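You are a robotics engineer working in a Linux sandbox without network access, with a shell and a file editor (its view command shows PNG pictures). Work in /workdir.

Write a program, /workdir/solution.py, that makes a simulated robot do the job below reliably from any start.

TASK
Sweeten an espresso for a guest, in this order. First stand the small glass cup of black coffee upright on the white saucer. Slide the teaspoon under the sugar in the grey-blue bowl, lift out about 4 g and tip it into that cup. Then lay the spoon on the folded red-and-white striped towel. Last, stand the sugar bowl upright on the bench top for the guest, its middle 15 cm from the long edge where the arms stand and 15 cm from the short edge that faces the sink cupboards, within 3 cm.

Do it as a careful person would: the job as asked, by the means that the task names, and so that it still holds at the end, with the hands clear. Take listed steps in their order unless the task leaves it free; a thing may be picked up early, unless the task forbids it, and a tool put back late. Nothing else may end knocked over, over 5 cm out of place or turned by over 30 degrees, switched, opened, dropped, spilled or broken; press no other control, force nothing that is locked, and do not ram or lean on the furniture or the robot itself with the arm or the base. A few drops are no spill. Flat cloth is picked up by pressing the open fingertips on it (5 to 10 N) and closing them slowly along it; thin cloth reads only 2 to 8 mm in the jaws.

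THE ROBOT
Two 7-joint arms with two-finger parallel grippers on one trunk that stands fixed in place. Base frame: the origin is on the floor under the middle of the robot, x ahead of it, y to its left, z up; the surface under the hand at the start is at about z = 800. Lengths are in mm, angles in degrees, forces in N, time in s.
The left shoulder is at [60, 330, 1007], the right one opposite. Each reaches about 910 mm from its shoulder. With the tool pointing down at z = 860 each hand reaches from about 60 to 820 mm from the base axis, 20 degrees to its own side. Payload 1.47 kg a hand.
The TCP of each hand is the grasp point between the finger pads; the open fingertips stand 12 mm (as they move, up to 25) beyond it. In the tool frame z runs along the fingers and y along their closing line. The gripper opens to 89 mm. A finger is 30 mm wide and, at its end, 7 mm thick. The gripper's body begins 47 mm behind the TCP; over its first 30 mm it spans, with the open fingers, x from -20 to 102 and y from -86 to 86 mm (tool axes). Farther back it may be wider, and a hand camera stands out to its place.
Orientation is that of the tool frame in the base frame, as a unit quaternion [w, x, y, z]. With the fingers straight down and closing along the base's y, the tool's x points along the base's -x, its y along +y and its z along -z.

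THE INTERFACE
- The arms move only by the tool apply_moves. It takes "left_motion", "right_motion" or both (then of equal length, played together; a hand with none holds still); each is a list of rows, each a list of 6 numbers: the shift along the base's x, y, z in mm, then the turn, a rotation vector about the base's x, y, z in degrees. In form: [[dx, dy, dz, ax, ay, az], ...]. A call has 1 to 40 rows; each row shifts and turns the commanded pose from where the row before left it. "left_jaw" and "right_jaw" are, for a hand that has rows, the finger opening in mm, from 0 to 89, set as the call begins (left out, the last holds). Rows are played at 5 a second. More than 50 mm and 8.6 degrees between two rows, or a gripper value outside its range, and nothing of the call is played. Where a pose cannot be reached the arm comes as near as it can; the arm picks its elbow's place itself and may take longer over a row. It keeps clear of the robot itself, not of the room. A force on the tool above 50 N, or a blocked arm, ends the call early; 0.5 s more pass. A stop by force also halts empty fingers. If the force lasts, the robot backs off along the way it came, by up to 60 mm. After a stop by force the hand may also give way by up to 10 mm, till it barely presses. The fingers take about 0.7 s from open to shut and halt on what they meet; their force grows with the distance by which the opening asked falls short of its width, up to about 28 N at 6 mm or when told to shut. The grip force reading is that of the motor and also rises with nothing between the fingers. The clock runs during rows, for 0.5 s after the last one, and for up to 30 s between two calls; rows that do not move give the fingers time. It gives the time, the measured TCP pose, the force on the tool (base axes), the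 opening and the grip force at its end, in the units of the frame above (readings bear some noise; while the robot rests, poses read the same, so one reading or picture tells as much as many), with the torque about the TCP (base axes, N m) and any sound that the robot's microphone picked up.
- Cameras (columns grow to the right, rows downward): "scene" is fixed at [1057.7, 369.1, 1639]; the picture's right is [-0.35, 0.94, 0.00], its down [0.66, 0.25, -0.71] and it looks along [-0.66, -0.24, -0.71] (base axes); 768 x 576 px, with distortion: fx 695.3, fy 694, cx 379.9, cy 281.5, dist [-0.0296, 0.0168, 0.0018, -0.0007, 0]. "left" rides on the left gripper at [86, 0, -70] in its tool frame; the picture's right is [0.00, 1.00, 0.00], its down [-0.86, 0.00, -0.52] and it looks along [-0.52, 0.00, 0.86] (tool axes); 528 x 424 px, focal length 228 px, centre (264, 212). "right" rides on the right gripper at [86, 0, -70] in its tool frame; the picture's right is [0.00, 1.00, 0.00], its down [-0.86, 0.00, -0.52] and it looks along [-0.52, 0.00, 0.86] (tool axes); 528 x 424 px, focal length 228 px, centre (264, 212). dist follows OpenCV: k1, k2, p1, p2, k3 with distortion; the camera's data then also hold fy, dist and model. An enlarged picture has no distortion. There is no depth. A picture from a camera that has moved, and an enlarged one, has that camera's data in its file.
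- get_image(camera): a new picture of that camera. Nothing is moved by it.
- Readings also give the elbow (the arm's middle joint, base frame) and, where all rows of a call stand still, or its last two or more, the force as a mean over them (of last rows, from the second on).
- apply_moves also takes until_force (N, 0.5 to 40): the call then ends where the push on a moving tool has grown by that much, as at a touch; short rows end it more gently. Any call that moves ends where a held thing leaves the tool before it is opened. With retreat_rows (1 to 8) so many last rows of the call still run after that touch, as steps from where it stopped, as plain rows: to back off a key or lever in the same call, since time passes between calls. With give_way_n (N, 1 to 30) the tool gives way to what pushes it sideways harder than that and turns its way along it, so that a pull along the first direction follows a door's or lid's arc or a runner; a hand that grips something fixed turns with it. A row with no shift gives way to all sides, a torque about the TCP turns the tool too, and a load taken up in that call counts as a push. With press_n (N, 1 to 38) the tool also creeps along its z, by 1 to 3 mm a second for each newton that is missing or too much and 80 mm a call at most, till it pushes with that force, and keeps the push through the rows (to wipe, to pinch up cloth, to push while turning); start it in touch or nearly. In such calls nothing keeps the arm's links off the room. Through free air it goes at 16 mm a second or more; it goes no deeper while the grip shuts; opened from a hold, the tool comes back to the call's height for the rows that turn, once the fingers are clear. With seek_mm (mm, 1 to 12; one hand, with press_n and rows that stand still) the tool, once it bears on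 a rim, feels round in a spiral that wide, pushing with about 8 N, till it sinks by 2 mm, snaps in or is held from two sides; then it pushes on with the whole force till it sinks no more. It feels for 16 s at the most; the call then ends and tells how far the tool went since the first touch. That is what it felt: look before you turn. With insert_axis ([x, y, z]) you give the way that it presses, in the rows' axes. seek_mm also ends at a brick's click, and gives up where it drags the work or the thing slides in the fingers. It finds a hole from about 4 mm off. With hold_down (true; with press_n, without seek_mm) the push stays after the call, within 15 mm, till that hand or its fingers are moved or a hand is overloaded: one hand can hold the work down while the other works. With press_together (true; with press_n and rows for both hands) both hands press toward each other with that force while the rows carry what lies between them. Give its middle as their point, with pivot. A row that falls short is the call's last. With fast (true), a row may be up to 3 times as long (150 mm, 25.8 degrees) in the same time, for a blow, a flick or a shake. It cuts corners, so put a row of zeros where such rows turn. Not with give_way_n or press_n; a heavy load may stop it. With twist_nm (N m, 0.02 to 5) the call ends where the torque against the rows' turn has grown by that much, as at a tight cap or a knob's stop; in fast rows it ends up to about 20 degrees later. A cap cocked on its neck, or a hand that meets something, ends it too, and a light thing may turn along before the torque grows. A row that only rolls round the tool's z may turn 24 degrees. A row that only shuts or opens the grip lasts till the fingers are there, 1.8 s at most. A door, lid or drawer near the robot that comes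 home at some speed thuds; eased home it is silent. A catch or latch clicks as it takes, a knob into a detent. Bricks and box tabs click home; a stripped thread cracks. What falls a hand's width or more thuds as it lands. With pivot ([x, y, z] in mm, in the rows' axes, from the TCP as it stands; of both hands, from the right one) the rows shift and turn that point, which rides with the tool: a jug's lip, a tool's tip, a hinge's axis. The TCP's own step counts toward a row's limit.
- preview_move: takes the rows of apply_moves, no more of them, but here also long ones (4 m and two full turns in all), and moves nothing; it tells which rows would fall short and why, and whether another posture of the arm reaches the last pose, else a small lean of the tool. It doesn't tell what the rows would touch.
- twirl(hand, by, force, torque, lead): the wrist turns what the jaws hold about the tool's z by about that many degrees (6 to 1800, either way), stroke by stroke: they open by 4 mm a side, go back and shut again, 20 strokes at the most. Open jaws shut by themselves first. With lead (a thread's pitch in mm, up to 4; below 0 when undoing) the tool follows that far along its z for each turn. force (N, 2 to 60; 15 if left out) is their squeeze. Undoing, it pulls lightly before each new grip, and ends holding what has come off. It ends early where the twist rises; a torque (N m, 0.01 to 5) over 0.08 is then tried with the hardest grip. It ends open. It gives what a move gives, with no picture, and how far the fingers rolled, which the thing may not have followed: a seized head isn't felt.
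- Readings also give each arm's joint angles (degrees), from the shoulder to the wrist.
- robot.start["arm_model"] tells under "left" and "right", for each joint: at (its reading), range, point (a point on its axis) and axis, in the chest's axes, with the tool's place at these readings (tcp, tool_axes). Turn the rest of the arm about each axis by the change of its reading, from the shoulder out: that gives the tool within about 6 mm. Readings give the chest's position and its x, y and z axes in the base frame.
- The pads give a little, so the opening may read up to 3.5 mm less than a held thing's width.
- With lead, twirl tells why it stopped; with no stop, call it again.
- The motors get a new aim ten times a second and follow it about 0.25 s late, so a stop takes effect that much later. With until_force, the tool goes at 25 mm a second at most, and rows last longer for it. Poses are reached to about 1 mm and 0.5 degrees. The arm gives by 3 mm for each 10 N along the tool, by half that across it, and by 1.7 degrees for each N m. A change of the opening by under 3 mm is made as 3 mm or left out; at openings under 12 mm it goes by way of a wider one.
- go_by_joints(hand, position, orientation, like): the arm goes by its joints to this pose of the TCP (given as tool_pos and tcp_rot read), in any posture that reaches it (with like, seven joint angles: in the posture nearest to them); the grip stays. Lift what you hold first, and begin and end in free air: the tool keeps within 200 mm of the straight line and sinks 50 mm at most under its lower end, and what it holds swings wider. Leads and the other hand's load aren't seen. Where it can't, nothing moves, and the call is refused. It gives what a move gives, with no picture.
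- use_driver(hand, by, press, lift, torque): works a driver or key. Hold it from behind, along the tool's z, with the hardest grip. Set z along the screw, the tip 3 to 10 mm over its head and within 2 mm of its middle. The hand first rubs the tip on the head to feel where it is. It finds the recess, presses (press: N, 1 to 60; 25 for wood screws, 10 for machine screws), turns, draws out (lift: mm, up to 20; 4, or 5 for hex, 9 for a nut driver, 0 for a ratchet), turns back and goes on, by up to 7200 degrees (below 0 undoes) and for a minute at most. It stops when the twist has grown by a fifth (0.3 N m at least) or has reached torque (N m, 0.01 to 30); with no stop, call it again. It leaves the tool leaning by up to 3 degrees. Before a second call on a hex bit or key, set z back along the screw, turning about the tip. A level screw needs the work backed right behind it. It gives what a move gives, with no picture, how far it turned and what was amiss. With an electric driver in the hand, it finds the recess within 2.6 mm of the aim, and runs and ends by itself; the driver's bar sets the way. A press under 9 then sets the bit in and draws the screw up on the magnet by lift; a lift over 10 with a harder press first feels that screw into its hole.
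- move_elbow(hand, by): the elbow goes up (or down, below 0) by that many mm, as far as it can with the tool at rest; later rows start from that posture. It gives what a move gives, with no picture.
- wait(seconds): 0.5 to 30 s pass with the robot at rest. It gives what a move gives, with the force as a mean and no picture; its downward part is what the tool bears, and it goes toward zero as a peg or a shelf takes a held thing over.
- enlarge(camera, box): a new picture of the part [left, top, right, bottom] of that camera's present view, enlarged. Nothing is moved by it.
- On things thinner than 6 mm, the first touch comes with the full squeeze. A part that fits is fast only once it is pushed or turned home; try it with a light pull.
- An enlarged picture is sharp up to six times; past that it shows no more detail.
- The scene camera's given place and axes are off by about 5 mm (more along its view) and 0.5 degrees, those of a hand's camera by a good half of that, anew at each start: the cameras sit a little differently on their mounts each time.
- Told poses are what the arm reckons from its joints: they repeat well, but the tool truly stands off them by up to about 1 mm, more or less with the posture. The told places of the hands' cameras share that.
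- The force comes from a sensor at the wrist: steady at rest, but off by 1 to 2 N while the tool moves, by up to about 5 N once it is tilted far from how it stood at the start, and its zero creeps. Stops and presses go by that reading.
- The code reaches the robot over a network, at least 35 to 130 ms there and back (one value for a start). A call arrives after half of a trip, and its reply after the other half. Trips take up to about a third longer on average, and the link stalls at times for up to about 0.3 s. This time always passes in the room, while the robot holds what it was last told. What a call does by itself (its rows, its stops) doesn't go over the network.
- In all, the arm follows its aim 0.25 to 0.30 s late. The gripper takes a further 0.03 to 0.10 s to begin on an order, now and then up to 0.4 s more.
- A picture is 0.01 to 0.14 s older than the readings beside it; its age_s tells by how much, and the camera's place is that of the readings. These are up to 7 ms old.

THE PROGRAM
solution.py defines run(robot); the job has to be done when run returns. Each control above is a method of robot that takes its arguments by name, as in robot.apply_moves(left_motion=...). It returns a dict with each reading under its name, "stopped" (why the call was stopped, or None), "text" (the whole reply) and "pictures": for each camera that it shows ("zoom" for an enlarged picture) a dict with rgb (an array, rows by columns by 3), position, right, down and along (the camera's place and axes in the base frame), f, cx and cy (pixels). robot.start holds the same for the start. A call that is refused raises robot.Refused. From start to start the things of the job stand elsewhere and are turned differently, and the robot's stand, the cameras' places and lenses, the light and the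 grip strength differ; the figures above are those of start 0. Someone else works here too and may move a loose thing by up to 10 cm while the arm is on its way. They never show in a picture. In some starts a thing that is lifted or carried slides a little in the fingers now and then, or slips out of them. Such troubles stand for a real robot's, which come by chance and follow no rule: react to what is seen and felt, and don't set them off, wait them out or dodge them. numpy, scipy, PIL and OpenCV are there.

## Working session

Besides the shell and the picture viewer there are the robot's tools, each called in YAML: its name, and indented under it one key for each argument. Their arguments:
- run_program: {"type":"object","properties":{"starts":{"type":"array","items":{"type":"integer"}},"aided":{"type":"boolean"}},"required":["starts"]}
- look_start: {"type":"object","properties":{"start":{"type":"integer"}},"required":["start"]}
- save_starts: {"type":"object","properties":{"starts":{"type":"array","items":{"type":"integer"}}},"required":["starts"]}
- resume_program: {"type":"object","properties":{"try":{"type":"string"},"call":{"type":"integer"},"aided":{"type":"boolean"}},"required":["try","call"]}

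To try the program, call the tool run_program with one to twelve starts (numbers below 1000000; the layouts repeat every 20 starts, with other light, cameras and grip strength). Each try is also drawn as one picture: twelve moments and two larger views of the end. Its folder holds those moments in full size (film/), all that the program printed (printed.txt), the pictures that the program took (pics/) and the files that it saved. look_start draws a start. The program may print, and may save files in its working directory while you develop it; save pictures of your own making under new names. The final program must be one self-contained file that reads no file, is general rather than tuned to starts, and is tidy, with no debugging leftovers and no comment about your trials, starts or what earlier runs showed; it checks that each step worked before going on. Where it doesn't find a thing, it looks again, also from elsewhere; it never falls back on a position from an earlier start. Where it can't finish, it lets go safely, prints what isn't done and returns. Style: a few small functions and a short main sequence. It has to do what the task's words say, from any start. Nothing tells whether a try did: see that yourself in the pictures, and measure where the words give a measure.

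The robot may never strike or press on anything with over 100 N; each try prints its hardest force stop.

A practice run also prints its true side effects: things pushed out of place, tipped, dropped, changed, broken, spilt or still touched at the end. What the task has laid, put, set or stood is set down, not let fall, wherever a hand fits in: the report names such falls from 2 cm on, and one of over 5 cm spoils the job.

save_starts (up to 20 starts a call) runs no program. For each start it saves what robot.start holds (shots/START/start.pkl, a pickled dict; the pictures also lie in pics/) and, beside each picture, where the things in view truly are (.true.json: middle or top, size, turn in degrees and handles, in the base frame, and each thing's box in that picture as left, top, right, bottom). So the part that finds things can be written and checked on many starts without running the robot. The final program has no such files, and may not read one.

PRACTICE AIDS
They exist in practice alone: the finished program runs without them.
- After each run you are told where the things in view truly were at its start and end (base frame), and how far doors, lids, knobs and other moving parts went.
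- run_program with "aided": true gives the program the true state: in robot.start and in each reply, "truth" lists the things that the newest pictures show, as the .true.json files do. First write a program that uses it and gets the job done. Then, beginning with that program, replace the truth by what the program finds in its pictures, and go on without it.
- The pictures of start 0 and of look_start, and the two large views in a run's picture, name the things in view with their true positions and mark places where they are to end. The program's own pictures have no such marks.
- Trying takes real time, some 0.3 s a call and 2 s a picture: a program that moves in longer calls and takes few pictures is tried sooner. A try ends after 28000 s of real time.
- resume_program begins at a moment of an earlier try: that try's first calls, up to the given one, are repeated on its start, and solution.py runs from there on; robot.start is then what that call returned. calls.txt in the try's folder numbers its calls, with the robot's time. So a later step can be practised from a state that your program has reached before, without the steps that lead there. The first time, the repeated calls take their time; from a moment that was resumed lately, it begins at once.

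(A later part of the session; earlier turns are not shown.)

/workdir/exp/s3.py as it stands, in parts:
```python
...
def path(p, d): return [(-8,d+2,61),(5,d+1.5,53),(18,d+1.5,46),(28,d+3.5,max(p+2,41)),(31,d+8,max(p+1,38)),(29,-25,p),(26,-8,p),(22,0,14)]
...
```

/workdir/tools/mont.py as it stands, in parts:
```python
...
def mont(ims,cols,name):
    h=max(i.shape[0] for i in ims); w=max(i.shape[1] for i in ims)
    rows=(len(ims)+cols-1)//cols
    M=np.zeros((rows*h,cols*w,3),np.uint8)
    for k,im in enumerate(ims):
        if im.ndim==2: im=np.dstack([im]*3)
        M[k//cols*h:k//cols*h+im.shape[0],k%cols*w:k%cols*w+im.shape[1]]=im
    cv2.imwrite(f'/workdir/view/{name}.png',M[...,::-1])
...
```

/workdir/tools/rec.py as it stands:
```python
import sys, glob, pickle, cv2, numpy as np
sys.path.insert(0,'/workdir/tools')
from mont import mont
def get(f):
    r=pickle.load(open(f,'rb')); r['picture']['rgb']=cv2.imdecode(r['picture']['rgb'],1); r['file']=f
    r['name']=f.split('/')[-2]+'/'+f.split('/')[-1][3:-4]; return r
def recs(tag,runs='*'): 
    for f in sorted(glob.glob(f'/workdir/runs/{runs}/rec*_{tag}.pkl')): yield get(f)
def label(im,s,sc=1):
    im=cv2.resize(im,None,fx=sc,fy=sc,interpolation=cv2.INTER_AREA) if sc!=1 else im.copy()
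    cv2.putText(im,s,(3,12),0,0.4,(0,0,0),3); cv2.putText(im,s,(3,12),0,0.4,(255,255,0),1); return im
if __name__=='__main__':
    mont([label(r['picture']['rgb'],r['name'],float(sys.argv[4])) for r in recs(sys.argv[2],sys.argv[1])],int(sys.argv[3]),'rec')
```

run_program:
  starts: [121,122,124,125,131,134]
  aided: true

```text
start 121: the program ran to its end; ended at 184 s after 139 calls; force stops 3, the hardest at 114 N; side effects: none; picture: runs/020_start121/film.png
truly, at the start (base frame, mm): small glass cup middle [655.0, 415.0, 838.0], turned 42.0 degrees; saucer middle [492.0, 102.0, 810.0], turned -170.0 degrees; teaspoon middle [419.0, -369.0, 807.0], turned 37.0 degrees; sugar bowl middle [450.0, -100.0, 883.0], turned -90.0 degrees; folded tea towel middle [653.0, -144.0, 808.0], turned 61.0 degrees; coffee bench front top [470.0, 470.0, 800.0], turned -90.0 degrees; sugar box middle [450.0, -100.0, 827.0], turned -90.0 degrees
truly, at the end (base frame, mm): small glass cup middle [505.0, 107.0, 844.0], turned 22.0 degrees; saucer middle [492.0, 102.0, 810.0], turned -170.0 degrees; teaspoon middle [468.0, -331.0, 807.0], turned 6.0 degrees; sugar bowl middle [450.0, -100.0, 883.0], turned -90.0 degrees; folded tea towel middle [653.0, -144.0, 808.0], turned 61.0 degrees; coffee bench front top [470.0, 470.0, 800.0], turned -90.0 degrees; sugar box middle [450.0, -100.0, 827.0], turned -90.0 degrees; cup size dial middle [682.0, 695.0, 1063.0], turned to -50.0 degrees (shut -50.0, open 50.0); steam machine brew button middle [688.0, 697.0, 1031.0], slid to -0.0 (shut 0.0, open 2.0); used vanilla coffee capsule middle [667.0, 637.0, 814.0], turned -86.0 degrees; steam wand middle [721.0, 707.0, 940.0], turned to 0.0 degrees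 (shut 0.0, open 72.0); double-wall glass mug middle [857.0, 413.0, 852.0], turned -6.0 degrees; folding cup shelf middle [651.0, 778.0, 945.0], turned to 92.0 degrees (shut 0.0, open 92.0)
truly, parts that move: froth dial turns from -60 (shut) to 60 (open) degrees: 60 at the start, 60 to 60 on the way, 60 at the end; cup size dial turns from -50 (shut) to 50 (open) degrees: -50 at the start, -50 to -50 on the way, -50 at the end; steam machine brew button slides from 0 (shut) to 2 (open) mm: -0 at the start, -0 to -0 on the way, -0 at the end; latte machine capsule lid turns from 0 (shut) to 85 (open) degrees: -0 at the start, -0 to -0 on the way, -0 at the end; steam wand turns from 0 (shut) to 72 (open) degrees: 0 at the start, 0 to 0 on the way, 0 at the end; folding cup shelf turns from 0 (shut) to 92 (open) degrees: 92 at the start, 92 to 92 on the way, 92 at the end
The left hand did not get where it was sent.
The right hand did not get where it was sent.
The right hand did not get where it was sent.
The right hand did not get where it was sent.
The right hand did not get where it was sent.
The right hand did not get where it was sent.
The right hand did not get where it was sent.
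The spoon slipped out of the right hand.
The spoon slipped out of the right hand.
Not done: tip the sugar into the cup; lay the spoon on the towel; stand the sugar bowl in its place

start 122: the program ran to its end; ended at 382 s after 253 calls; force stops 0; side effects: none; picture: runs/020_start122/film.png
truly, at the start (base frame, mm): small glass cup middle [771.0, 165.0, 838.0], turned 20.0 degrees; saucer middle [475.0, 120.0, 810.0], turned 160.0 degrees; teaspoon middle [591.0, -328.0, 807.0], turned -25.0 degrees; sugar bowl middle [500.0, -100.0, 883.0], turned -90.0 degrees; folded tea towel middle [720.0, -138.0, 808.0], turned 177.0 degrees; coffee bench front top [520.0, 470.0, 800.0], turned -90.0 degrees; sugar box middle [500.0, -100.0, 827.0], turned -90.0 degrees
truly, at the end (base frame, mm): small glass cup middle [486.0, 125.0, 844.0], turned 24.0 degrees; saucer middle [475.0, 120.0, 810.0], turned 160.0 degrees; teaspoon middle [592.0, -331.0, 807.0], turned -24.0 degrees; sugar bowl middle [500.0, -100.0, 883.0], turned -90.0 degrees; folded tea towel middle [720.0, -138.0, 808.0], turned 177.0 degrees; sugar box middle [500.0, -100.0, 827.0], turned -90.0 degrees; decaf coffee capsule middle [874.0, -166.0, 818.0], turned 55.0 degrees; dark coffee capsule middle [883.0, -71.0, 818.0], turned -38.0 degrees; vanilla coffee capsule middle [922.0, -219.0, 818.0], turned 105.0 degrees
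truly, parts that move: milk spout turns from 0 (shut) to 75 (open) degrees: 0 at the start, 0 to 0 on the way, 0 at the end
The left hand did not get where it was sent.
The left hand did not get where it was sent.
The left hand did not get where it was sent.
The left hand did not get where it was sent.
The left hand did not get where it was sent.
The left hand did not get where it was sent.
The left hand did not get where it was sent.
The right hand did not get where it was sent.
The right hand did not get where it was sent.
Not done: tip the sugar into the cup; lay the spoon on the towel; stand the sugar bowl in its place

start 124: the program ran to its end; ended at 197 s after 111 calls; force stops 0; side effects: none; picture: runs/020_start124/film.png
truly, at the start (base frame, mm): small glass cup middle [615.0, 347.0, 838.0], turned 23.0 degrees; saucer middle [408.0, 219.0, 810.0], turned -77.0 degrees; teaspoon middle [435.0, -428.0, 807.0], turned 114.0 degrees; sugar bowl middle [450.0, -100.0, 883.0], turned -90.0 degrees; folded tea towel middle [673.0, 42.0, 808.0], turned 29.0 degrees; coffee bench front top [470.0, 470.0, 800.0], turned -90.0 degrees; sugar box middle [450.0, -100.0, 827.0], turned -90.0 degrees
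truly, at the end (base frame, mm): small glass cup middle [417.0, 228.0, 844.0], turned 51.0 degrees; saucer middle [408.0, 219.0, 810.0], turned -77.0 degrees; teaspoon middle [651.0, 30.0, 823.0], turned 32.0 degrees; sugar bowl middle [480.0, -328.0, 829.0], turned -91.0 degrees; folded tea towel middle [674.0, 41.0, 808.0], turned 29.0 degrees; coffee bench front top [470.0, 470.0, 800.0], turned -90.0 degrees; sugar box middle [450.0, -100.0, 827.0], turned -90.0 degrees; decaf coffee capsule middle [824.0, -166.0, 818.0], turned 55.0 degrees; steel waste bowl middle [870.0, -370.0, 835.0], turned -90.0 degrees; used vanilla coffee capsule middle [667.0, 637.0, 814.0], turned -86.0 degrees; decaf coffee capsule middle [873.0, -168.0, 818.0], turned -180.0 degrees; wooden capsule tray middle [875.0, -145.0, 809.0], turned -93.0 degrees; dark coffee capsule middle [833.0, -71.0, 818.0], turned -38.0 degrees; steam wand middle [721.0, 707.0, 940.0], turned to 0.0 degrees (shut 0.0, open 72.0); mild coffee capsule middle [877.0, -119.0, 818.0], turned 104.0 degrees; double-wall glass mug middle [857.0, 413.0, 852.0], turned -6.0 degrees
truly, parts that move: milk spout turns from 0 (shut) to 75 (open) degrees: 0 at the start, 0 to 0 on the way, 0 at the end; froth dial turns from -60 (shut) to 60 (open) degrees: 60 at the start, 60 to 60 on the way, 60 at the end; latte machine capsule lid turns from 0 (shut) to 85 (open) degrees: -0 at the start, -0 to -0 on the way, -0 at the end; steam wand turns from 0 (shut) to 72 (open) degrees: 0 at the start, 0 to 0 on the way, 0 at the end; folding cup shelf turns from 0 (shut) to 92 (open) degrees: 92 at the start, 92 to 92 on the way, 92 at the end
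The job is done.

start 125: the program ran to its end; ended at 261 s after 160 calls; force stops 0; side effects: tea towel was pushed out of place; picture: runs/020_start125/film.png
truly, at the start (base frame, mm): small glass cup middle [638.0, 426.0, 838.0], turned -84.0 degrees; saucer middle [526.0, 150.0, 810.0], turned 82.0 degrees; teaspoon middle [442.0, -181.0, 807.0], turned -164.0 degrees; sugar bowl middle [450.0, -50.0, 883.0], turned -90.0 degrees; folded tea towel middle [660.0, -259.0, 808.0], turned 24.0 degrees; coffee bench front top [470.0, 520.0, 800.0], turned -90.0 degrees; sugar box middle [450.0, -50.0, 827.0], turned -90.0 degrees; cup size dial middle [682.0, 745.0, 1063.0], turned to -50.0 degrees (shut -50.0, open 50.0); steam machine brew button middle [688.0, 747.0, 1031.0], slid to -0.0 (shut 0.0, open 2.0); folding cup shelf middle [651.0, 829.0, 945.0], turned to 92.0 degrees (shut 0.0, open 92.0); steam machine capsule lid middle [727.0, 808.0, 1105.0], turned to -0.0 degrees (shut 0.0, open 100.0); steam wand middle [721.0, 758.0, 940.0], turned to 0.0 degrees (shut 0.0, open 72.0); used vanilla coffee capsule middle [667.0, 687.0, 814.0], turned -86.0 degrees
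truly, at the end (base frame, mm): small glass cup middle [518.0, 142.0, 844.0], turned -136.0 degrees; saucer middle [526.0, 150.0, 810.0], turned 82.0 degrees; teaspoon middle [721.0, -235.0, 824.0], turned 11.0 degrees; sugar bowl middle [481.0, -280.0, 829.0], turned -90.0 degrees; folded tea towel middle [722.0, -235.0, 808.0], turned 18.0 degrees; coffee bench front top [470.0, 520.0, 800.0], turned -90.0 degrees; sugar box middle [450.0, -50.0, 827.0], turned -90.0 degrees; decaf coffee capsule middle [825.0, -116.0, 818.0], turned 55.0 degrees; steel waste bowl middle [870.0, -320.0, 835.0], turned -90.0 degrees; used dark coffee capsule middle [867.0, -301.0, 817.0], turned -90.0 degrees; used mild coffee capsule middle [874.0, -340.0, 817.0], turned -20.0 degrees; vanilla coffee capsule middle [872.0, -169.0, 818.0], turned 105.0 degrees; decaf coffee capsule middle [873.0, -118.0, 818.0], turned -180.0 degrees; cup size dial middle [682.0, 745.0, 1063.0], turned to -50.0 degrees (shut -50.0, open 50.0); steam machine brew button middle [688.0, 747.0, 1031.0], slid to -0.0 (shut 0.0, open 2.0); wooden capsule tray middle [875.0, -95.0, 809.0], turned -93.0 degrees
truly, parts that move: cup size dial turns from -50 (shut) to 50 (open) degrees: -50 at the start, -50 to -50 on the way, -50 at the end; steam machine brew button slides from 0 (shut) to 2 (open) mm: -0 at the start, -0 to -0 on the way, -0 at the end; folding cup shelf turns from 0 (shut) to 92 (open) degrees: 92 at the start, 92 to 92 on the way, 92 at the end; steam machine capsule lid turns from 0 (shut) to 100 (open) degrees: -0 at the start, -0 to -0 on the way, -0 at the end; steam wand turns from 0 (shut) to 72 (open) degrees: 0 at the start, 0 to 0 on the way, 0 at the end; froth dial turns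 from -60 (shut) to 60 (open) degrees: 60 at the start, 60 to 60 on the way, 60 at the end; latte machine capsule lid turns from 0 (shut) to 85 (open) degrees: -0 at the start, -0 to -0 on the way, -0 at the end; espresso button slides from 0 (shut) to 2 (open) mm: -0 at the start, -0 to -0 on the way, -0 at the end
The spoon slipped out of the right hand.
The spoon slipped out of the right hand.
The job is done.

start 131: the program ran to its end; ended at 186 s after 128 calls; force stops 5, the hardest at 63 N; side effects: none; picture: runs/020_start131/film.png
truly, at the start (base frame, mm): small glass cup middle [776.0, 287.0, 838.0], turned -167.0 degrees; saucer middle [537.0, 363.0, 810.0], turned 168.0 degrees; teaspoon middle [404.0, -266.0, 807.0], turned 92.0 degrees; sugar bowl middle [500.0, -100.0, 883.0], turned -90.0 degrees; folded tea towel middle [690.0, -117.0, 808.0], turned -110.0 degrees; coffee bench front top [520.0, 470.0, 800.0], turned -90.0 degrees; sugar box middle [500.0, -100.0, 827.0], turned -90.0 degrees; folding cup shelf middle [701.0, 778.0, 945.0], turned to 92.0 degrees (shut 0.0, open 92.0)
truly, at the end (base frame, mm): small glass cup middle [526.0, 355.0, 844.0], turned -144.0 degrees; saucer middle [537.0, 363.0, 810.0], turned 168.0 degrees; teaspoon middle [466.0, -339.0, 807.0], turned 98.0 degrees; sugar bowl middle [500.0, -100.0, 883.0], turned -90.0 degrees; folded tea towel middle [690.0, -117.0, 808.0], turned -110.0 degrees; coffee bench front top [520.0, 470.0, 800.0], turned -90.0 degrees; sugar box middle [500.0, -100.0, 827.0], turned -90.0 degrees
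truly, parts that move: folding cup shelf turns from 0 (shut) to 92 (open) degrees: 92 at the start, 92 to 92 on the way, 92 at the end; milk spout turns from 0 (shut) to 75 (open) degrees: 0 at the start, 0 to 0 on the way, 0 at the end; froth dial turns from -60 (shut) to 60 (open) degrees: 60 at the start, 60 to 60 on the way, 60 at the end; latte machine capsule lid turns from 0 (shut) to 85 (open) degrees: -0 at the start, -0 to -0 on the way, -0 at the end; espresso button slides from 0 (shut) to 2 (open) mm: -0 at the start, -0 to -0 on the way, -0 at the end; long coffee button slides from 0 (shut) to 2 (open) mm: -0 at the start, -0 to -0 on the way, -0 at the end
The left hand did not get where it was sent.
The left hand did not get where it was sent.
The right hand did not get where it was sent.
The right hand did not get where it was sent.
The right hand did not get where it was sent.
The right hand did not get where it was sent.
The right hand did not get where it was sent.
The right hand did not get where it was sent.
The right hand did not get where it was sent.
Not done: tip the sugar into the cup; lay the spoon on the towel; stand the sugar bowl in its place

start 134: the program ran to its end; ended at 187 s after 111 calls; force stops 0; side effects: none; picture: runs/020_start134/film.png
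truly, at the start (base frame, mm): small glass cup middle [624.0, 308.0, 838.0], turned 68.0 degrees; saucer middle [358.0, 201.0, 810.0], turned 4.0 degrees; teaspoon middle [348.0, -300.0, 807.0], turned -94.0 degrees; sugar bowl middle [400.0, 0.0, 883.0], turned -90.0 degrees; folded tea towel middle [600.0, -51.0, 808.0], turned -93.0 degrees; coffee bench front top [420.0, 570.0, 800.0], turned -90.0 degrees; sugar box middle [400.0, 0.0, 827.0], turned -90.0 degrees
truly, at the end (base frame, mm): small glass cup middle [359.0, 214.0, 844.0], turned 90.0 degrees; saucer middle [358.0, 201.0, 810.0], turned 4.0 degrees; teaspoon middle [599.0, -51.0, 824.0], turned 27.0 degrees; sugar bowl middle [431.0, -230.0, 829.0], turned -90.0 degrees; folded tea towel middle [600.0, -51.0, 808.0], turned -93.0 degrees; coffee bench front top [420.0, 570.0, 800.0], turned -90.0 degrees; sugar box middle [400.0, 0.0, 827.0], turned -90.0 degrees; decaf coffee capsule middle [774.0, -66.0, 818.0], turned 55.0 degrees; steel waste bowl middle [820.0, -270.0, 835.0], turned -90.0 degrees; used dark coffee capsule middle [817.0, -251.0, 817.0], turned -90.0 degrees; used mild coffee capsule middle [824.0, -290.0, 817.0], turned -20.0 degrees; vanilla coffee capsule middle [822.0, -119.0, 818.0], turned 105.0 degrees; decaf coffee capsule middle [823.0, -68.0, 818.0], turned -180.0 degrees; double-wall glass mug middle [807.0, 513.0, 852.0], turned -6.0 degrees; froth dial middle [842.0, 236.0, 1029.0], turned to 60.0 degrees (shut -60.0, open 60.0); wooden capsule tray middle [825.0, -45.0, 809.0], turned -93.0 degrees
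truly, parts that move: milk spout turns from 0 (shut) to 75 (open) degrees: 0 at the start, 0 to 0 on the way, 0 at the end; froth dial turns from -60 (shut) to 60 (open) degrees: 60 at the start, 60 to 60 on the way, 60 at the end; latte machine capsule lid turns from 0 (shut) to 85 (open) degrees: -0 at the start, -0 to -0 on the way, -0 at the end; frother button slides from 0 (shut) to 2 (open) mm: -0 at the start, -0 to -0 on the way, -0 at the end; cup size dial turns from -50 (shut) to 50 (open) degrees: -50 at the start, -50 to -50 on the way, -50 at the end; steam machine brew button slides from 0 (shut) to 2 (open) mm: -0 at the start, -0 to -0 on the way, -0 at the end
The job is done.
```

```bash
cd /workdir && f(){ cut -c1-175 $1 | sed 's/stopped in row/sir/; s/  */ /g'; }; f runs/020_start121/log.txt | grep -n "" | sed -n '19,52p'; echo ------; f runs/020_start122/log.txt | sed -n '19,44p'
```

```text
19: 40.5 r [ 448. -325. 1048.] h 59 F [0.5, 0.0, -0.2] w 88.8 [ 32 -35 -37 136 5 59 -63] ez 1271 
20: 43.3 r [ 419. -369. 946.] h 37 F [0.0, 0.1, -0.3] w 22.0 [ 20 -22 -25 140 -10 60 -35] ez 1297 
21: 45.0 r [ 419. -370. 871.] h 37 F [0.0, 0.1, -0.3] w 22.0 [ 20 -14 -27 147 -9 46 -36] ez 1303 
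22: 46.7 r [ 419. -370. 845.] h 37 F [-0.2, 0.2, -0.2] w 22.0 [ 21 -10 -28 149 -7 40 -38] ez 1304 
23: 47.6 r [ 419. -369. 845.] h 37 F [0.0, 0.2, -0.2] w 22.0 [ 21 -10 -27 149 -7 40 -38] ez 1304 
24: 50.3 r [ 420. -369. 825.] h 37 F [0.1, -0.4, 0.3] w 22.0 [ 21 -7 -28 150 -5 36 -39] ez 1303 sir 10 (right hand): the force on the tool changed by as much as 
25: 51.1 r [ 419. -369. 825.] h 37 F [0.0, -0.1, -0.3] w 22.0 [ 21 -7 -28 150 -5 36 -39] ez 1303 
26: 52.5 r [ 419. -369. 825.] h 37 F [0.0, -0.2, -0.3] w 6.8 [ 21 -7 -28 150 -5 36 -39] ez 1303 
27: 53.5 r [ 419. -369. 848.] h 37 F [0.0, 0.1, -0.7] w 6.8 [ 20 -11 -27 149 -8 41 -37] ez 1304 
28: 55.1 r [ 481. -329. 848.] h 43 F [-0.1, 0.3, -0.6] w 6.8 [ 25 1 -25 137 1 42 -44] ez 1299 
29: 58.9 r [ 480. -330. 848.] h -65 F [0.0, 0.3, -0.8] w 6.8 [ 24 1 -24 137 1 42 64] ez 1299 
30: 62.9 l [ 441. -185. 1028.] h -65 F [1.2, 0.9, -0.2] w 24.0 [103 16 -55 108 42 31 -42] ez 1280 
31: 64.1 l [ 442. -240. 936.] h -65 F [1.2, 1.0, 0.0] w 24.0 [ 93 32 -42 102 60 26 -52] ez 1235 
32:TROUBLE the left hand did not get where it was sent
33: 65.3 l [ 441. -240. 936.] h -65 F [1.7, 0.6, -0.1] w 48.0 [ 93 32 -42 102 60 26 -52] ez 1235 
34: 66.2 l [ 440. -241. 938.] h -65 F [1.4, 0.5, -0.3] w 48.0 [ 93 32 -43 102 60 26 -51] ez 1236 
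35: 67.0 r [ 480. -330. 850.] h -65 F [0.1, -0.1, -0.6] w 6.8 [ 24 1 -24 137 0 42 64] ez 1299 
36: 71.9 r [ 424. -365. 850.] h 29 F [0.0, 0.5, -0.8] w 0.0 [ 27 -11 -33 148 -9 41 -28] ez 1303 sir 23 (right hand): the held thing left the tool; the commanded p
37: 73.1 r [ 424. -365. 850.] h 29 F [0.1, 0.2, -0.2] w 24.0 [ 27 -11 -33 148 -9 41 -28] ez 1303 
38: 75.5 r [ 424. -365. 1010.] h 29 F [0.3, 0.2, -0.5] w 24.0 [ 25 -24 -26 131 -11 71 -24] ez 1293 
39: 77.1 r [ 453. -364. 1048.] h 51 F [-0.4, -0.4, 0.0] w 24.0 [ 34 -38 -42 136 -2 57 -55] ez 1262 
40:STEP sweeten
41: 78.7 r [ 459. -244. 1048.] h 57 F [-0.1, 2.8, -0.5] w 24.8 [ 41 -33 -33 137 4 52 -50] ez 1276 sir 5 (left hand): the force on the tool passed its limit at 66 
42:TROUBLE the right hand did not get where it was sent
43: 79.9 l [ 457. -211. 944.] h -61 F [1.8, 1.1, -0.7] w 72.0 [ 90 27 -39 107 68 19 -60] ez 1251 
44: 81.3 l [ 457. -210. 1016.] h -61 F [1.3, 0.7, -0.1] w 72.0 [ 96 21 -47 106 52 24 -45] ez 1268 
45: 82.5 r [ 459. -248. 1049.] h 57 F [0.1, -0.2, -0.4] w 48.0 [ 41 -34 -33 137 4 52 -50] ez 1276 
46: 83.4 r [ 459. -248. 1049.] h 57 F [-0.2, -0.4, -0.2] w 48.0 [ 41 -34 -33 137 4 52 -50] ez 1276 
47: 84.6 r [ 452. -364. 1048.] h 51 F [0.1, 0.1, -0.2] w 48.0 [ 34 -38 -42 136 -1 58 -55] ez 1263 
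48:STEP sweeten
49: 86.3 r [ 458. -204. 1050.] h 61 F [1.1, -2.1, 0.3] w 49.2 [ 46 -31 -34 136 10 51 -52] ez 1280 sir 5 (left hand): the force on the tool passed its limit at 114 
50:TROUBLE the right hand did not get where it was sent
51: 87.5 l [ 469. -180. 1014.] h -58 F [2.7, 2.3, -0.3] w 88.8 [ 94 16 -43 112 60 16 -54] ez 1278 
52: 88.3 l [ 469. -180. 1014.] h -58 F [2.5, 2.5, -0.3] w 88.8 [ 94 16 -43 112 60 16 -54] ez 1278 
------
 42.6 r [ 448. -328. 1048.] h 59 F [-0.1, 0.4, -0.4] w 88.9 [ 54 -50 -52 135 -18 62 -44] ez 1221 
 45.6 r [ 591. -328. 946.] h -25 F [0.0, 0.2, -0.3] w 21.6 [ 47 20 -53 104 18 65 13] ez 1272 
 47.3 r [ 591. -328. 870.] h -25 F [-0.2, 0.2, 0.3] w 21.6 [ 44 26 -49 110 23 55 9] ez 1256 
 48.9 r [ 591. -328. 846.] h -25 F [0.0, 0.2, 0.2] w 21.6 [ 42 28 -47 111 26 52 8] ez 1249 
 49.7 r [ 591. -328. 845.] h -25 F [0.1, 0.4, 0.2] w 21.6 [ 42 28 -47 111 26 52 8] ez 1249 
 52.3 r [ 591. -328. 825.] h -25 F [0.1, 0.2, 0.5] w 21.6 [ 41 30 -45 112 27 50 7] ez 1243 sir 10 (right hand): the force on the tool changed by as much as 
 53.1 r [ 591. -328. 825.] h -25 F [0.0, 0.0, 0.4] w 21.6 [ 41 30 -45 112 27 50 7] ez 1243 
 54.5 r [ 591. -327. 825.] h -25 F [-0.2, 0.2, 0.0] w 6.8 [ 41 30 -45 112 27 50 7] ez 1242 
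 55.4 r [ 591. -328. 848.] h -25 F [0.0, 0.3, -0.2] w 6.8 [ 42 28 -46 111 25 52 8] ez 1250 
 56.6 r [ 530. -329. 848.] h -25 F [-0.1, 0.3, -0.5] w 6.8 [ 50 15 -52 126 17 46 13] ez 1281 
 58.4 r [ 530. -330. 848.] h -65 F [0.0, 0.4, -0.2] w 6.8 [ 57 18 -59 126 22 47 49] ez 1277 
 62.8 l [ 491. -184. 1028.] h -65 F [-1.9, -0.1, 1.0] w 23.9 [ 174 -29 -117 102 -29 30 1] ez 1251 
 64.7 l [ 490. -227. 958.] h -65 F [-1.8, 0.2, 1.2] w 23.9 [ 175 -57 -105 94 -71 40 24] ez 1157 
TROUBLE the left hand did not get where it was sent
 65.9 l [ 490. -227. 958.] h -65 F [-2.0, 0.3, 1.1] w 48.1 [ 175 -57 -105 94 -71 40 24] ez 1157 
 67.1 l [ 491. -226. 1010.] h -65 F [-1.8, 0.1, 1.0] w 48.1 [ 175 -54 -100 91 -66 46 20] ez 1171 
 71.6 l [ 451. 389. 1048.] h -46 F [-1.0, 0.2, 0.4] w 48.1 [ 72 -82 -55 132 -52 82 -13] ez 1080 
 72.4 r [ 530. -330. 851.] h -65 F [-0.1, 0.3, -0.3] w 6.8 [ 57 18 -59 126 21 47 49] ez 1278 
 74.6 r [ 592. -328. 850.] h -25 F [-0.1, 0.2, 0.0] w 6.8 [ 40 26 -44 111 23 52 9] ez 1253 
 75.6 r [ 591. -329. 838.] h -25 F [0.0, 0.1, -0.1] w 6.8 [ 40 28 -43 112 24 50 9] ez 1249 
 78.0 r [ 591. -328. 825.] h -25 F [-0.2, 0.4, 0.2] w 6.8 [ 40 29 -44 112 26 49 7] ez 1244 sir 10 (right hand): the force on the tool changed by as much as 
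 79.4 r [ 591. -328. 825.] h -25 F [0.0, 0.2, 0.0] w 30.7 [ 40 29 -44 112 26 49 7] ez 1244 
 82.0 r [ 591. -329. 1010.] h -25 F [-0.2, 0.4, 0.2] w 30.7 [ 44 15 -49 97 12 74 17] ez 1281 
 85.0 r [ 452. -363. 1048.] h 51 F [-0.5, 0.2, -0.8] w 30.7 [ 51 -51 -52 135 -21 61 -40] ez 1218 
STEP sweeten
 86.6 r [ 451. -168. 1048.] h 63 F [-0.3, 0.4, -0.2] w 30.7 [ 69 -39 -46 136 -13 50 -32] ez 1258 
```

```bash
cd /workdir && f(){ cut -c1-175 $1 | sed 's/stopped in row/sir/; s/  */ /g'; }; f runs/020_start131/log.txt | sed -n '20,50p'; echo ------; f runs/020_start125/log.txt | sed -n '/STEP lay_spoon/,/STEP serve/p'; grep -B1 slipped runs/020_start125/log.txt | cut -c1-150
```

```text
 46.3 r [ 404. -266. 945.] h 92 F [-0.1, 0.1, 0.0] w 21.6 [ 60 -31 -45 141 -24 65 -61] ez 1277 
 48.0 r [ 404. -267. 870.] h 92 F [0.1, 0.1, 0.1] w 21.6 [ 63 -24 -52 149 -25 49 -62] ez 1288 
 49.7 r [ 404. -266. 946.] h 92 F [0.0, 0.1, -0.2] w 21.6 [ 60 -32 -44 142 -24 64 -61] ez 1276 
 50.7 r [ 446. -311. 945.] h 98 F [-0.1, 0.0, -0.2] w 21.6 [ 64 -26 -55 135 -24 64 -75] ez 1283 
 52.4 r [ 455. -322. 870.] h 99 F [0.0, 0.2, 0.3] w 21.6 [ 71 -16 -69 140 -21 48 -82] ez 1293 
 54.1 r [ 455. -322. 845.] h 99 F [0.2, 0.0, -0.1] w 21.6 [ 77 -11 -76 142 -16 42 -86] ez 1297 
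 54.9 r [ 455. -322. 844.] h 99 F [0.0, 0.3, -0.2] w 21.6 [ 77 -11 -76 142 -16 42 -86] ez 1297 
 57.5 r [ 455. -322. 825.] h 99 F [0.0, 0.0, 1.0] w 21.6 [ 89 -5 -88 143 -8 37 -92] ez 1299 sir 10 (right hand): the force on the tool changed by as much as w
 58.3 r [ 455. -321. 825.] h 99 F [0.0, 0.1, 0.4] w 21.6 [ 89 -5 -88 143 -8 37 -92] ez 1299 
 59.5 r [ 456. -321. 825.] h 99 F [-0.1, 0.1, 0.4] w 6.8 [ 89 -5 -88 143 -8 37 -92] ez 1299 
 60.5 r [ 455. -321. 848.] h 99 F [0.0, 0.2, -0.5] w 6.8 [ 72 -10 -71 142 -14 42 -87] ez 1299 
 61.9 r [ 531. -330. 847.] h 98 F [0.2, 0.2, 0.0] w 6.8 [ 60 20 -62 126 24 47 -116] ez 1273 
 67.3 r [ 530. -329. 848.] h -65 F [0.1, 0.2, -0.2] w 6.8 [ 74 49 -84 122 55 65 27] ez 1195 
 71.7 l [ 490. -184. 1026.] h -65 F [-0.2, 0.7, 0.2] w 23.7 [ 170 -34 -111 101 -38 32 7] ez 1240 
 73.3 l [ 490. -196. 1009.] h -65 F [-0.2, 0.6, 0.1] w 23.7 [ 174 -36 -114 100 -40 31 8] ez 1233 
TROUBLE the left hand did not get where it was sent
 74.5 l [ 489. -196. 1009.] h -65 F [0.1, 0.6, 0.3] w 47.6 [ 174 -36 -114 100 -40 31 8] ez 1233 
 75.3 l [ 489. -196. 1009.] h -65 F [-0.2, 0.6, 0.2] w 47.6 [ 174 -36 -114 100 -40 31 8] ez 1233 
 78.9 l [ 450. 391. 1047.] h -46 F [0.1, 0.4, 0.2] w 47.6 [ 62 -68 -56 133 -40 71 -23] ez 1144 
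 79.7 r [ 530. -330. 850.] h -65 F [-0.1, 0.0, -0.3] w 6.8 [ 75 49 -85 122 55 66 27] ez 1197 
 87.5 r [ 454. -324. 850.] h 99 F [0.0, 0.0, -0.4] w 6.8 [ 107 14 -106 142 20 43 -113] ez 1295 
 88.5 r [ 454. -322. 837.] h 99 F [-0.2, 0.4, -0.2] w 6.8 [ 102 11 -100 143 17 40 -111] ez 1296 
 90.8 r [ 455. -322. 825.] h 99 F [0.0, 0.2, 0.4] w 6.8 [ 93 8 -91 144 13 37 -107] ez 1298 sir 9 (right hand): the force on the tool changed by as much
 92.2 r [ 455. -322. 825.] h 99 F [-0.1, 0.4, -0.1] w 30.7 [ 93 8 -91 144 13 37 -107] ez 1298 
 94.8 r [ 454. -322. 1010.] h 99 F [0.1, 0.1, -0.1] w 30.7 [ 119 29 -128 125 23 74 -118] ez 1279 
 97.0 r [ 452. -363. 1048.] h 50 F [-0.1, 0.2, -0.5] w 30.7 [ 114 34 -144 132 49 78 -95] ez 1274 
STEP sweeten
 98.6 r [ 451. -168. 1048.] h 63 F [0.0, -0.3, -0.1] w 30.7 [ 127 43 -132 131 59 79 -86] ez 1245 
 100.2 r [ 448. -327. 1048.] h 59 F [0.0, 0.2, -0.1] w 30.7 [ 117 34 -143 132 49 81 -100] ez 1273 
 102.5 r [ 456. -323. 945.] h 102 F [-0.1, 0.4, -0.2] w 22.1 [ 117 25 -121 133 24 64 -121] ez 1284 
 104.2 r [ 455. -323. 870.] h 102 F [-0.2, 0.3, 0.0] w 22.1 [ 111 16 -111 140 21 48 -117] ez 1294 
------
STEP lay_spoon
 165.2 r [ 579. -153. 1048.] h 19 F [-0.5, 0.0, -0.1] w 89.0 [ 45 -6 -26 121 -5 37 3] ez 1303 
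 169.0 r [ 493. -405. 991.] h -65 F [-0.1, 0.0, -0.2] w 23.7 [ 22 12 -47 102 26 93 35] ez 1285 
 173.8 l [ 458. -234. 982.] h -65 F [-0.1, 0.0, 0.2] w 9.0 [ 62 22 -8 102 24 22 -30] ez 1260 
 175.9 l [ 459. -233. 881.] h -65 F [-0.3, -0.5, 0.3] w 9.0 [ 55 30 1 105 32 9 -39] ez 1233 
held centre [24.4 1.3 54.8] tilt 43
 177.8 l [ 458. -235. 872.] h -65 F [0.2, -0.1, 0.3] w 9.0 [ 52 32 6 106 39 4 -46] ez 1228 
 179.2 r [ 492. -306. 891.] h -65 F [-0.3, -0.3, -0.2] w 23.7 [ 30 12 -40 118 32 73 39] ez 1284 
 180.8 r [ 484. -288. 855.] h -65 F [-0.3, -0.1, 0.3] w 23.7 [ 30 14 -38 123 35 67 37] ez 1281 
 182.0 r [ 484. -288. 855.] h -65 F [-2.8, -0.7, -0.1] w 6.4 [ 30 14 -38 122 35 67 37] ez 1281 
 183.9 l [ 459. -234. 870.] h -65 F [0.1, -0.7, 0.6] w 23.7 [ 53 32 5 106 38 4 -46] ez 1228 
 184.9 l [ 440. -192. 923.] h -65 F [0.6, -0.5, -0.1] w 23.7 [ 53 19 3 116 37 8 -44] ez 1267 
 186.4 r [ 480. -280. 848.] h -65 F [-0.3, 0.2, -0.1] w 2.9 [ 44 2 -38 136 2 42 70] ez 1298 
 187.8 l [ 440. -133. 1025.] h -65 F [0.2, -0.4, 0.3] w 23.7 [ 52 2 -2 121 27 21 -37] ez 1298 
 191.9 l [ 450. 391. 1047.] h -46 F [-0.2, -0.4, 0.2] w 23.7 [ 21 -34 -35 136 6 57 -61] ez 1275 
 194.4 r [ 551. -280. 859.] h 7 F [-0.6, -0.5, 0.3] w 3.2 [ 37 14 -32 120 10 48 -8] ez 1279 
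 196.3 r [ 656. -259. 862.] h 7 F [-0.1, -0.2, 0.0] w 0.0 [ 30 29 -27 101 18 47 -11] ez 1240 sir 6 (right hand): the held thing left the tool; the commanded p
TROUBLE the spoon slipped out of the right hand
 198.5 l [ 450. 391. 1047.] h -46 F [-0.1, -0.3, 0.2] w 47.7 [ 21 -34 -35 136 6 57 -61] ez 1275 
 199.3 l [ 450. 391. 1047.] h -46 F [0.0, -0.3, 0.1] w 47.7 [ 21 -34 -35 136 6 57 -61] ez 1275 
 200.1 l [ 450. 391. 1047.] h -46 F [-0.1, -0.3, 0.1] w 47.7 [ 21 -34 -35 136 6 57 -61] ez 1275 
 201.3 r [ 656. -259. 862.] h 7 F [-0.2, 0.2, 0.0] w 24.0 [ 31 29 -27 101 18 47 -11] ez 1240 
 203.5 r [ 656. -259. 1010.] h 7 F [-0.2, 0.2, -0.2] w 24.0 [ 30 21 -29 87 11 68 -7] ez 1264 
 206.1 r [ 454. -363. 1049.] h 50 F [-0.3, -0.2, 0.1] w 24.0 [ 30 -36 -39 136 2 57 -58] ez 1269 
STEP lay_spoon
 209.0 r [ 579. -154. 1048.] h 19 F [-0.4, 0.0, -0.1] w 24.0 [ 30 -6 -11 121 -2 37 1] ez 1304 
 211.7 r [ 449. -326. 1048.] h 59 F [0.0, -0.1, 0.0] w 24.0 [ 32 -35 -37 136 5 59 -63] ez 1271 
 214.2 r [ 630. -255. 945.] h 16 F [-0.4, -0.6, -0.1] w 20.8 [ 31 24 -28 93 12 67 -16] ez 1257 
 215.9 r [ 629. -255. 870.] h 16 F [-0.1, 0.0, -0.1] w 20.8 [ 32 28 -28 99 16 57 -19] ez 1244 
 217.7 r [ 629. -255. 846.] h 16 F [-0.5, 0.1, -0.1] w 20.8 [ 31 30 -28 100 17 54 -19] ez 1237 
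 218.6 r [ 629. -255. 844.] h 16 F [-0.3, 0.0, -0.2] w 20.8 [ 31 30 -27 101 17 53 -19] ez 1237 
 221.2 r [ 629. -255. 825.] h 16 F [-0.3, 0.2, 0.3] w 20.8 [ 30 32 -26 101 18 51 -20] ez 1231 sir 10 (right hand): the force on the tool changed by as much as
 222.0 r [ 629. -255. 825.] h 16 F [-0.4, -0.2, 0.0] w 20.8 [ 30 32 -26 101 18 51 -20] ez 1231 
 223.4 r [ 629. -255. 825.] h 16 F [-0.2, -0.2, 0.0] w 6.4 [ 30 32 -26 101 18 51 -20] ez 1231 
 224.4 r [ 628. -255. 848.] h 16 F [-0.2, -0.3, -0.3] w 6.4 [ 31 30 -27 100 16 54 -19] ez 1238 
 226.7 r [ 480. -280. 848.] h 15 F [0.0, 0.1, -0.2] w 6.4 [ 38 2 -31 137 1 42 -9] ez 1298 
 228.2 r [ 550. -279. 860.] h 8 F [-0.4, 0.1, -0.5] w 6.4 [ 35 14 -30 121 9 47 -9] ez 1281 
 230.7 r [ 720. -237. 862.] h 8 F [-0.1, -0.5, -0.4] w 6.4 [ 26 42 -25 80 20 55 -11] ez 1194 
 231.6 r [ 720. -237. 862.] h 8 F [-0.3, -0.1, -0.7] w 6.4 [ 26 42 -25 80 20 55 -11] ez 1194 
 234.6 r [ 720. -236. 843.] h 8 F [-0.1, -0.1, 1.0] w 6.4 [ 26 43 -24 81 20 53 -11] ez 1189 sir 12 (right hand): the force on the tool changed by as much as 
 236.6 r [ 720. -236. 843.] h 8 F [0.8, -0.7, 2.1] w 21.8 [ 26 43 -24 81 20 53 -11] ez 1189 
 237.6 r [ 720. -236. 872.] h 8 F [0.1, -0.2, -0.2] w 22.1 [ 26 41 -24 80 19 56 -10] ez 1198 
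 238.8 r [ 694. -240. 932.] h 8 F [-0.3, 0.2, 0.1] w 22.1 [ 28 32 -26 84 16 60 -9] ez 1230 
STEP serve_bowl
   59.1 r [ 474. -265.  848.] h 179 F [0.2, 0.2, -0.1] w 0.0 [  47    2  -38  137    1   42 -171] ez 1299 stopped in row 6 (right hand): the held thin
TROUBLE the spoon slipped out of the right hand
--
   196.3 r [ 656. -259.  862.] h 7 F [-0.1, -0.2, 0.0] w 0.0 [ 30  29 -27 101  18  47 -11] ez 1240 stopped in row 6 (right hand): the held thing left 
TROUBLE the spoon slipped out of the right hand
```

```bash
cd /workdir && grep -E "held|bottom" runs/020_start12[45]/log.txt runs/020_start134/log.txt | grep -v stopped; python - <<'E'
import sys; sys.path.insert(0,'tools')
from rec import *
ims=[]
for run in ('020_start124','020_start125','020_start134'):
    for tag in ('held','grams','left'):
        for r in recs(tag,run): ims.append(label(r['picture']['rgb'],r['name'],0.55))
mont(ims,5,'rec')
E
f(){ cut -c1-175 $1 | sed 's/stopped in row/sir/; s/  */ /g'; }; f runs/020_start125/log.txt | sed -n '58,84p' | cut -c1-100
```

```text
runs/020_start124/log.txt:held centre [26.4  0.2 54.4] tilt 29
runs/020_start124/log.txt:bottom -50.71933104983418
runs/020_start124/log.txt:held centre [25.8 -0.2 54.6] tilt 1
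runs/020_start124/log.txt:held centre [25.7  0.3 54.3] tilt 29
runs/020_start125/log.txt:held centre [27.8  1.1 52.8] tilt 34
runs/020_start125/log.txt:bottom -49.83946643188108
runs/020_start125/log.txt:held centre [25.2  0.2 54.7] tilt 27
runs/020_start125/log.txt:held centre [24.4  1.3 54.8] tilt 43
runs/020_start134/log.txt:held centre [27.5  0.4 54.1] tilt 28
runs/020_start134/log.txt:bottom -51.64884694028706
runs/020_start134/log.txt:held centre [19.5  0.4 53.2] tilt 6
runs/020_start134/log.txt:held centre [18.9  0.3 53.4] tilt 27
 115.4 l [ 449. 79. 1044.] h -90 F [0.0, -0.7, 0.1] w 9.0 [ 81 -23 -52 125 11 54 -67] ez 1290 
 123.3 r [ 356. -220. 1014.] h 180 F [-0.2, 0.0, 0.0] w 89.0 [ 64 -50 -30 146 -32 73 -130] ez 1231 
 124.9 r [356. -50. 935.] h 180 F [0.0, 0.1, 0.1] w 89.0 [ 77 -17 -28 140 -23 50 -117] ez 1301 
 127.5 l [450. 26. 989.] h -90 F [-0.4, -0.2, 0.1] w 9.0 [ 82 4 -46 110 5 66 -56] ez 1297 
 131.6 l [450. 25. 977.] h -90 F [-0.1, -0.5, 0.6] w 9.0 [ 82 5 -46 112 6 64 -57] ez 1296 sir 18 (le
bottom -49.83946643188108
 138.6 l [449. 56. 938.] h -90 F [0.2, -0.5, -0.3] w 9.0 [ 85 -7 -64 137 64 46 -117] ez 1301 
 140.8 l [439. 57. 931.] h -87 F [0.3, -0.2, 0.0] w 9.0 [ 83 2 -68 134 68 63 -109] ez 1299 
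grams 4.0 pitch 37.0
 143.3 l [450. 61. 942.] h -90 F [0.3, -0.2, 0.1] w 9.0 [ 81 2 -70 138 82 66 -134] ez 1299 
 144.9 r [ 356. -221. 1014.] h 180 F [-0.1, -0.1, -0.3] w 89.0 [ 63 -50 -30 146 -31 72 -131] ez 1232
 148.3 l [475. 255. 942.] h -63 F [0.5, -0.6, 0.6] w 9.0 [ 55 -25 -67 150 66 44 -128] ez 1281 
held centre [25.2 0.2 54.7] tilt 27
 156.9 l [518. 169. 998.] h -63 F [-0.3, -0.1, -0.6] w 9.0 [ 39 13 -16 95 -7 86 -40] ez 1281 
 159.7 l [ 476. 254. 1008.] h -64 F [0.0, -0.6, -0.1] w 9.0 [ 34 -26 -34 140 23 47 -76] ez 1290 
STEP lay_spoon
 165.2 r [ 579. -153. 1048.] h 19 F [-0.5, 0.0, -0.1] w 89.0 [ 45 -6 -26 121 -5 37 3] ez 1303 
 169.0 r [ 493. -405. 991.] h -65 F [-0.1, 0.0, -0.2] w 23.7 [ 22 12 -47 102 26 93 35] ez 1285 
 173.8 l [ 458. -234. 982.] h -65 F [-0.1, 0.0, 0.2] w 9.0 [ 62 22 -8 102 24 22 -30] ez 1260 
 175.9 l [ 459. -233. 881.] h -65 F [-0.3, -0.5, 0.3] w 9.0 [ 55 30 1 105 32 9 -39] ez 1233 
held centre [24.4 1.3 54.8] tilt 43
 177.8 l [ 458. -235. 872.] h -65 F [0.2, -0.1, 0.3] w 9.0 [ 52 32 6 106 39 4 -46] ez 1228 
 179.2 r [ 492. -306. 891.] h -65 F [-0.3, -0.3, -0.2] w 23.7 [ 30 12 -40 118 32 73 39] ez 1284 
 180.8 r [ 484. -288. 855.] h -65 F [-0.3, -0.1, 0.3] w 23.7 [ 30 14 -38 123 35 67 37] ez 1281 
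 182.0 r [ 484. -288. 855.] h -65 F [-2.8, -0.7, -0.1] w 6.4 [ 30 14 -38 122 35 67 37] ez 1281 
 183.9 l [ 459. -234. 870.] h -65 F [0.1, -0.7, 0.6] w 23.7 [ 53 32 5 106 38 4 -46] ez 1228 
 184.9 l [ 440. -192. 923.] h -65 F [0.6, -0.5, -0.1] w 23.7 [ 53 19 3 116 37 8 -44] ez 1267 
```

View /workdir/view/rec.png

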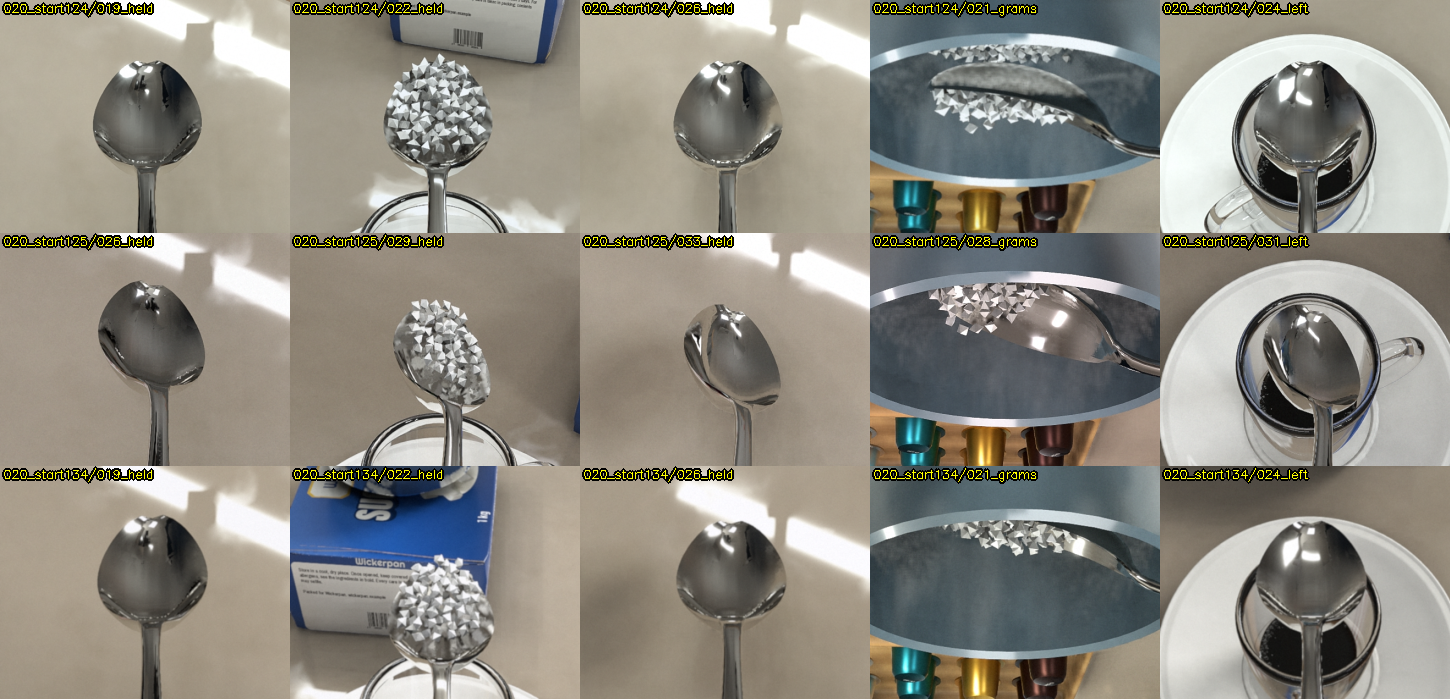

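```bash
cd /workdir && python - <<'E'
import sys; sys.path.insert(0,'tools')
from rec import *
ims=[];seen=set()
for tag in ('cup','corner'):
  for r in recs(tag):
    k=(tag,r['name'].split('/')[0])
    if k in seen: continue
    seen.add(k); ims.append(label(r['picture']['rgb'],r['name'],0.55))
mont(ims,6,'rec')
E
```

```text
(no output)
```

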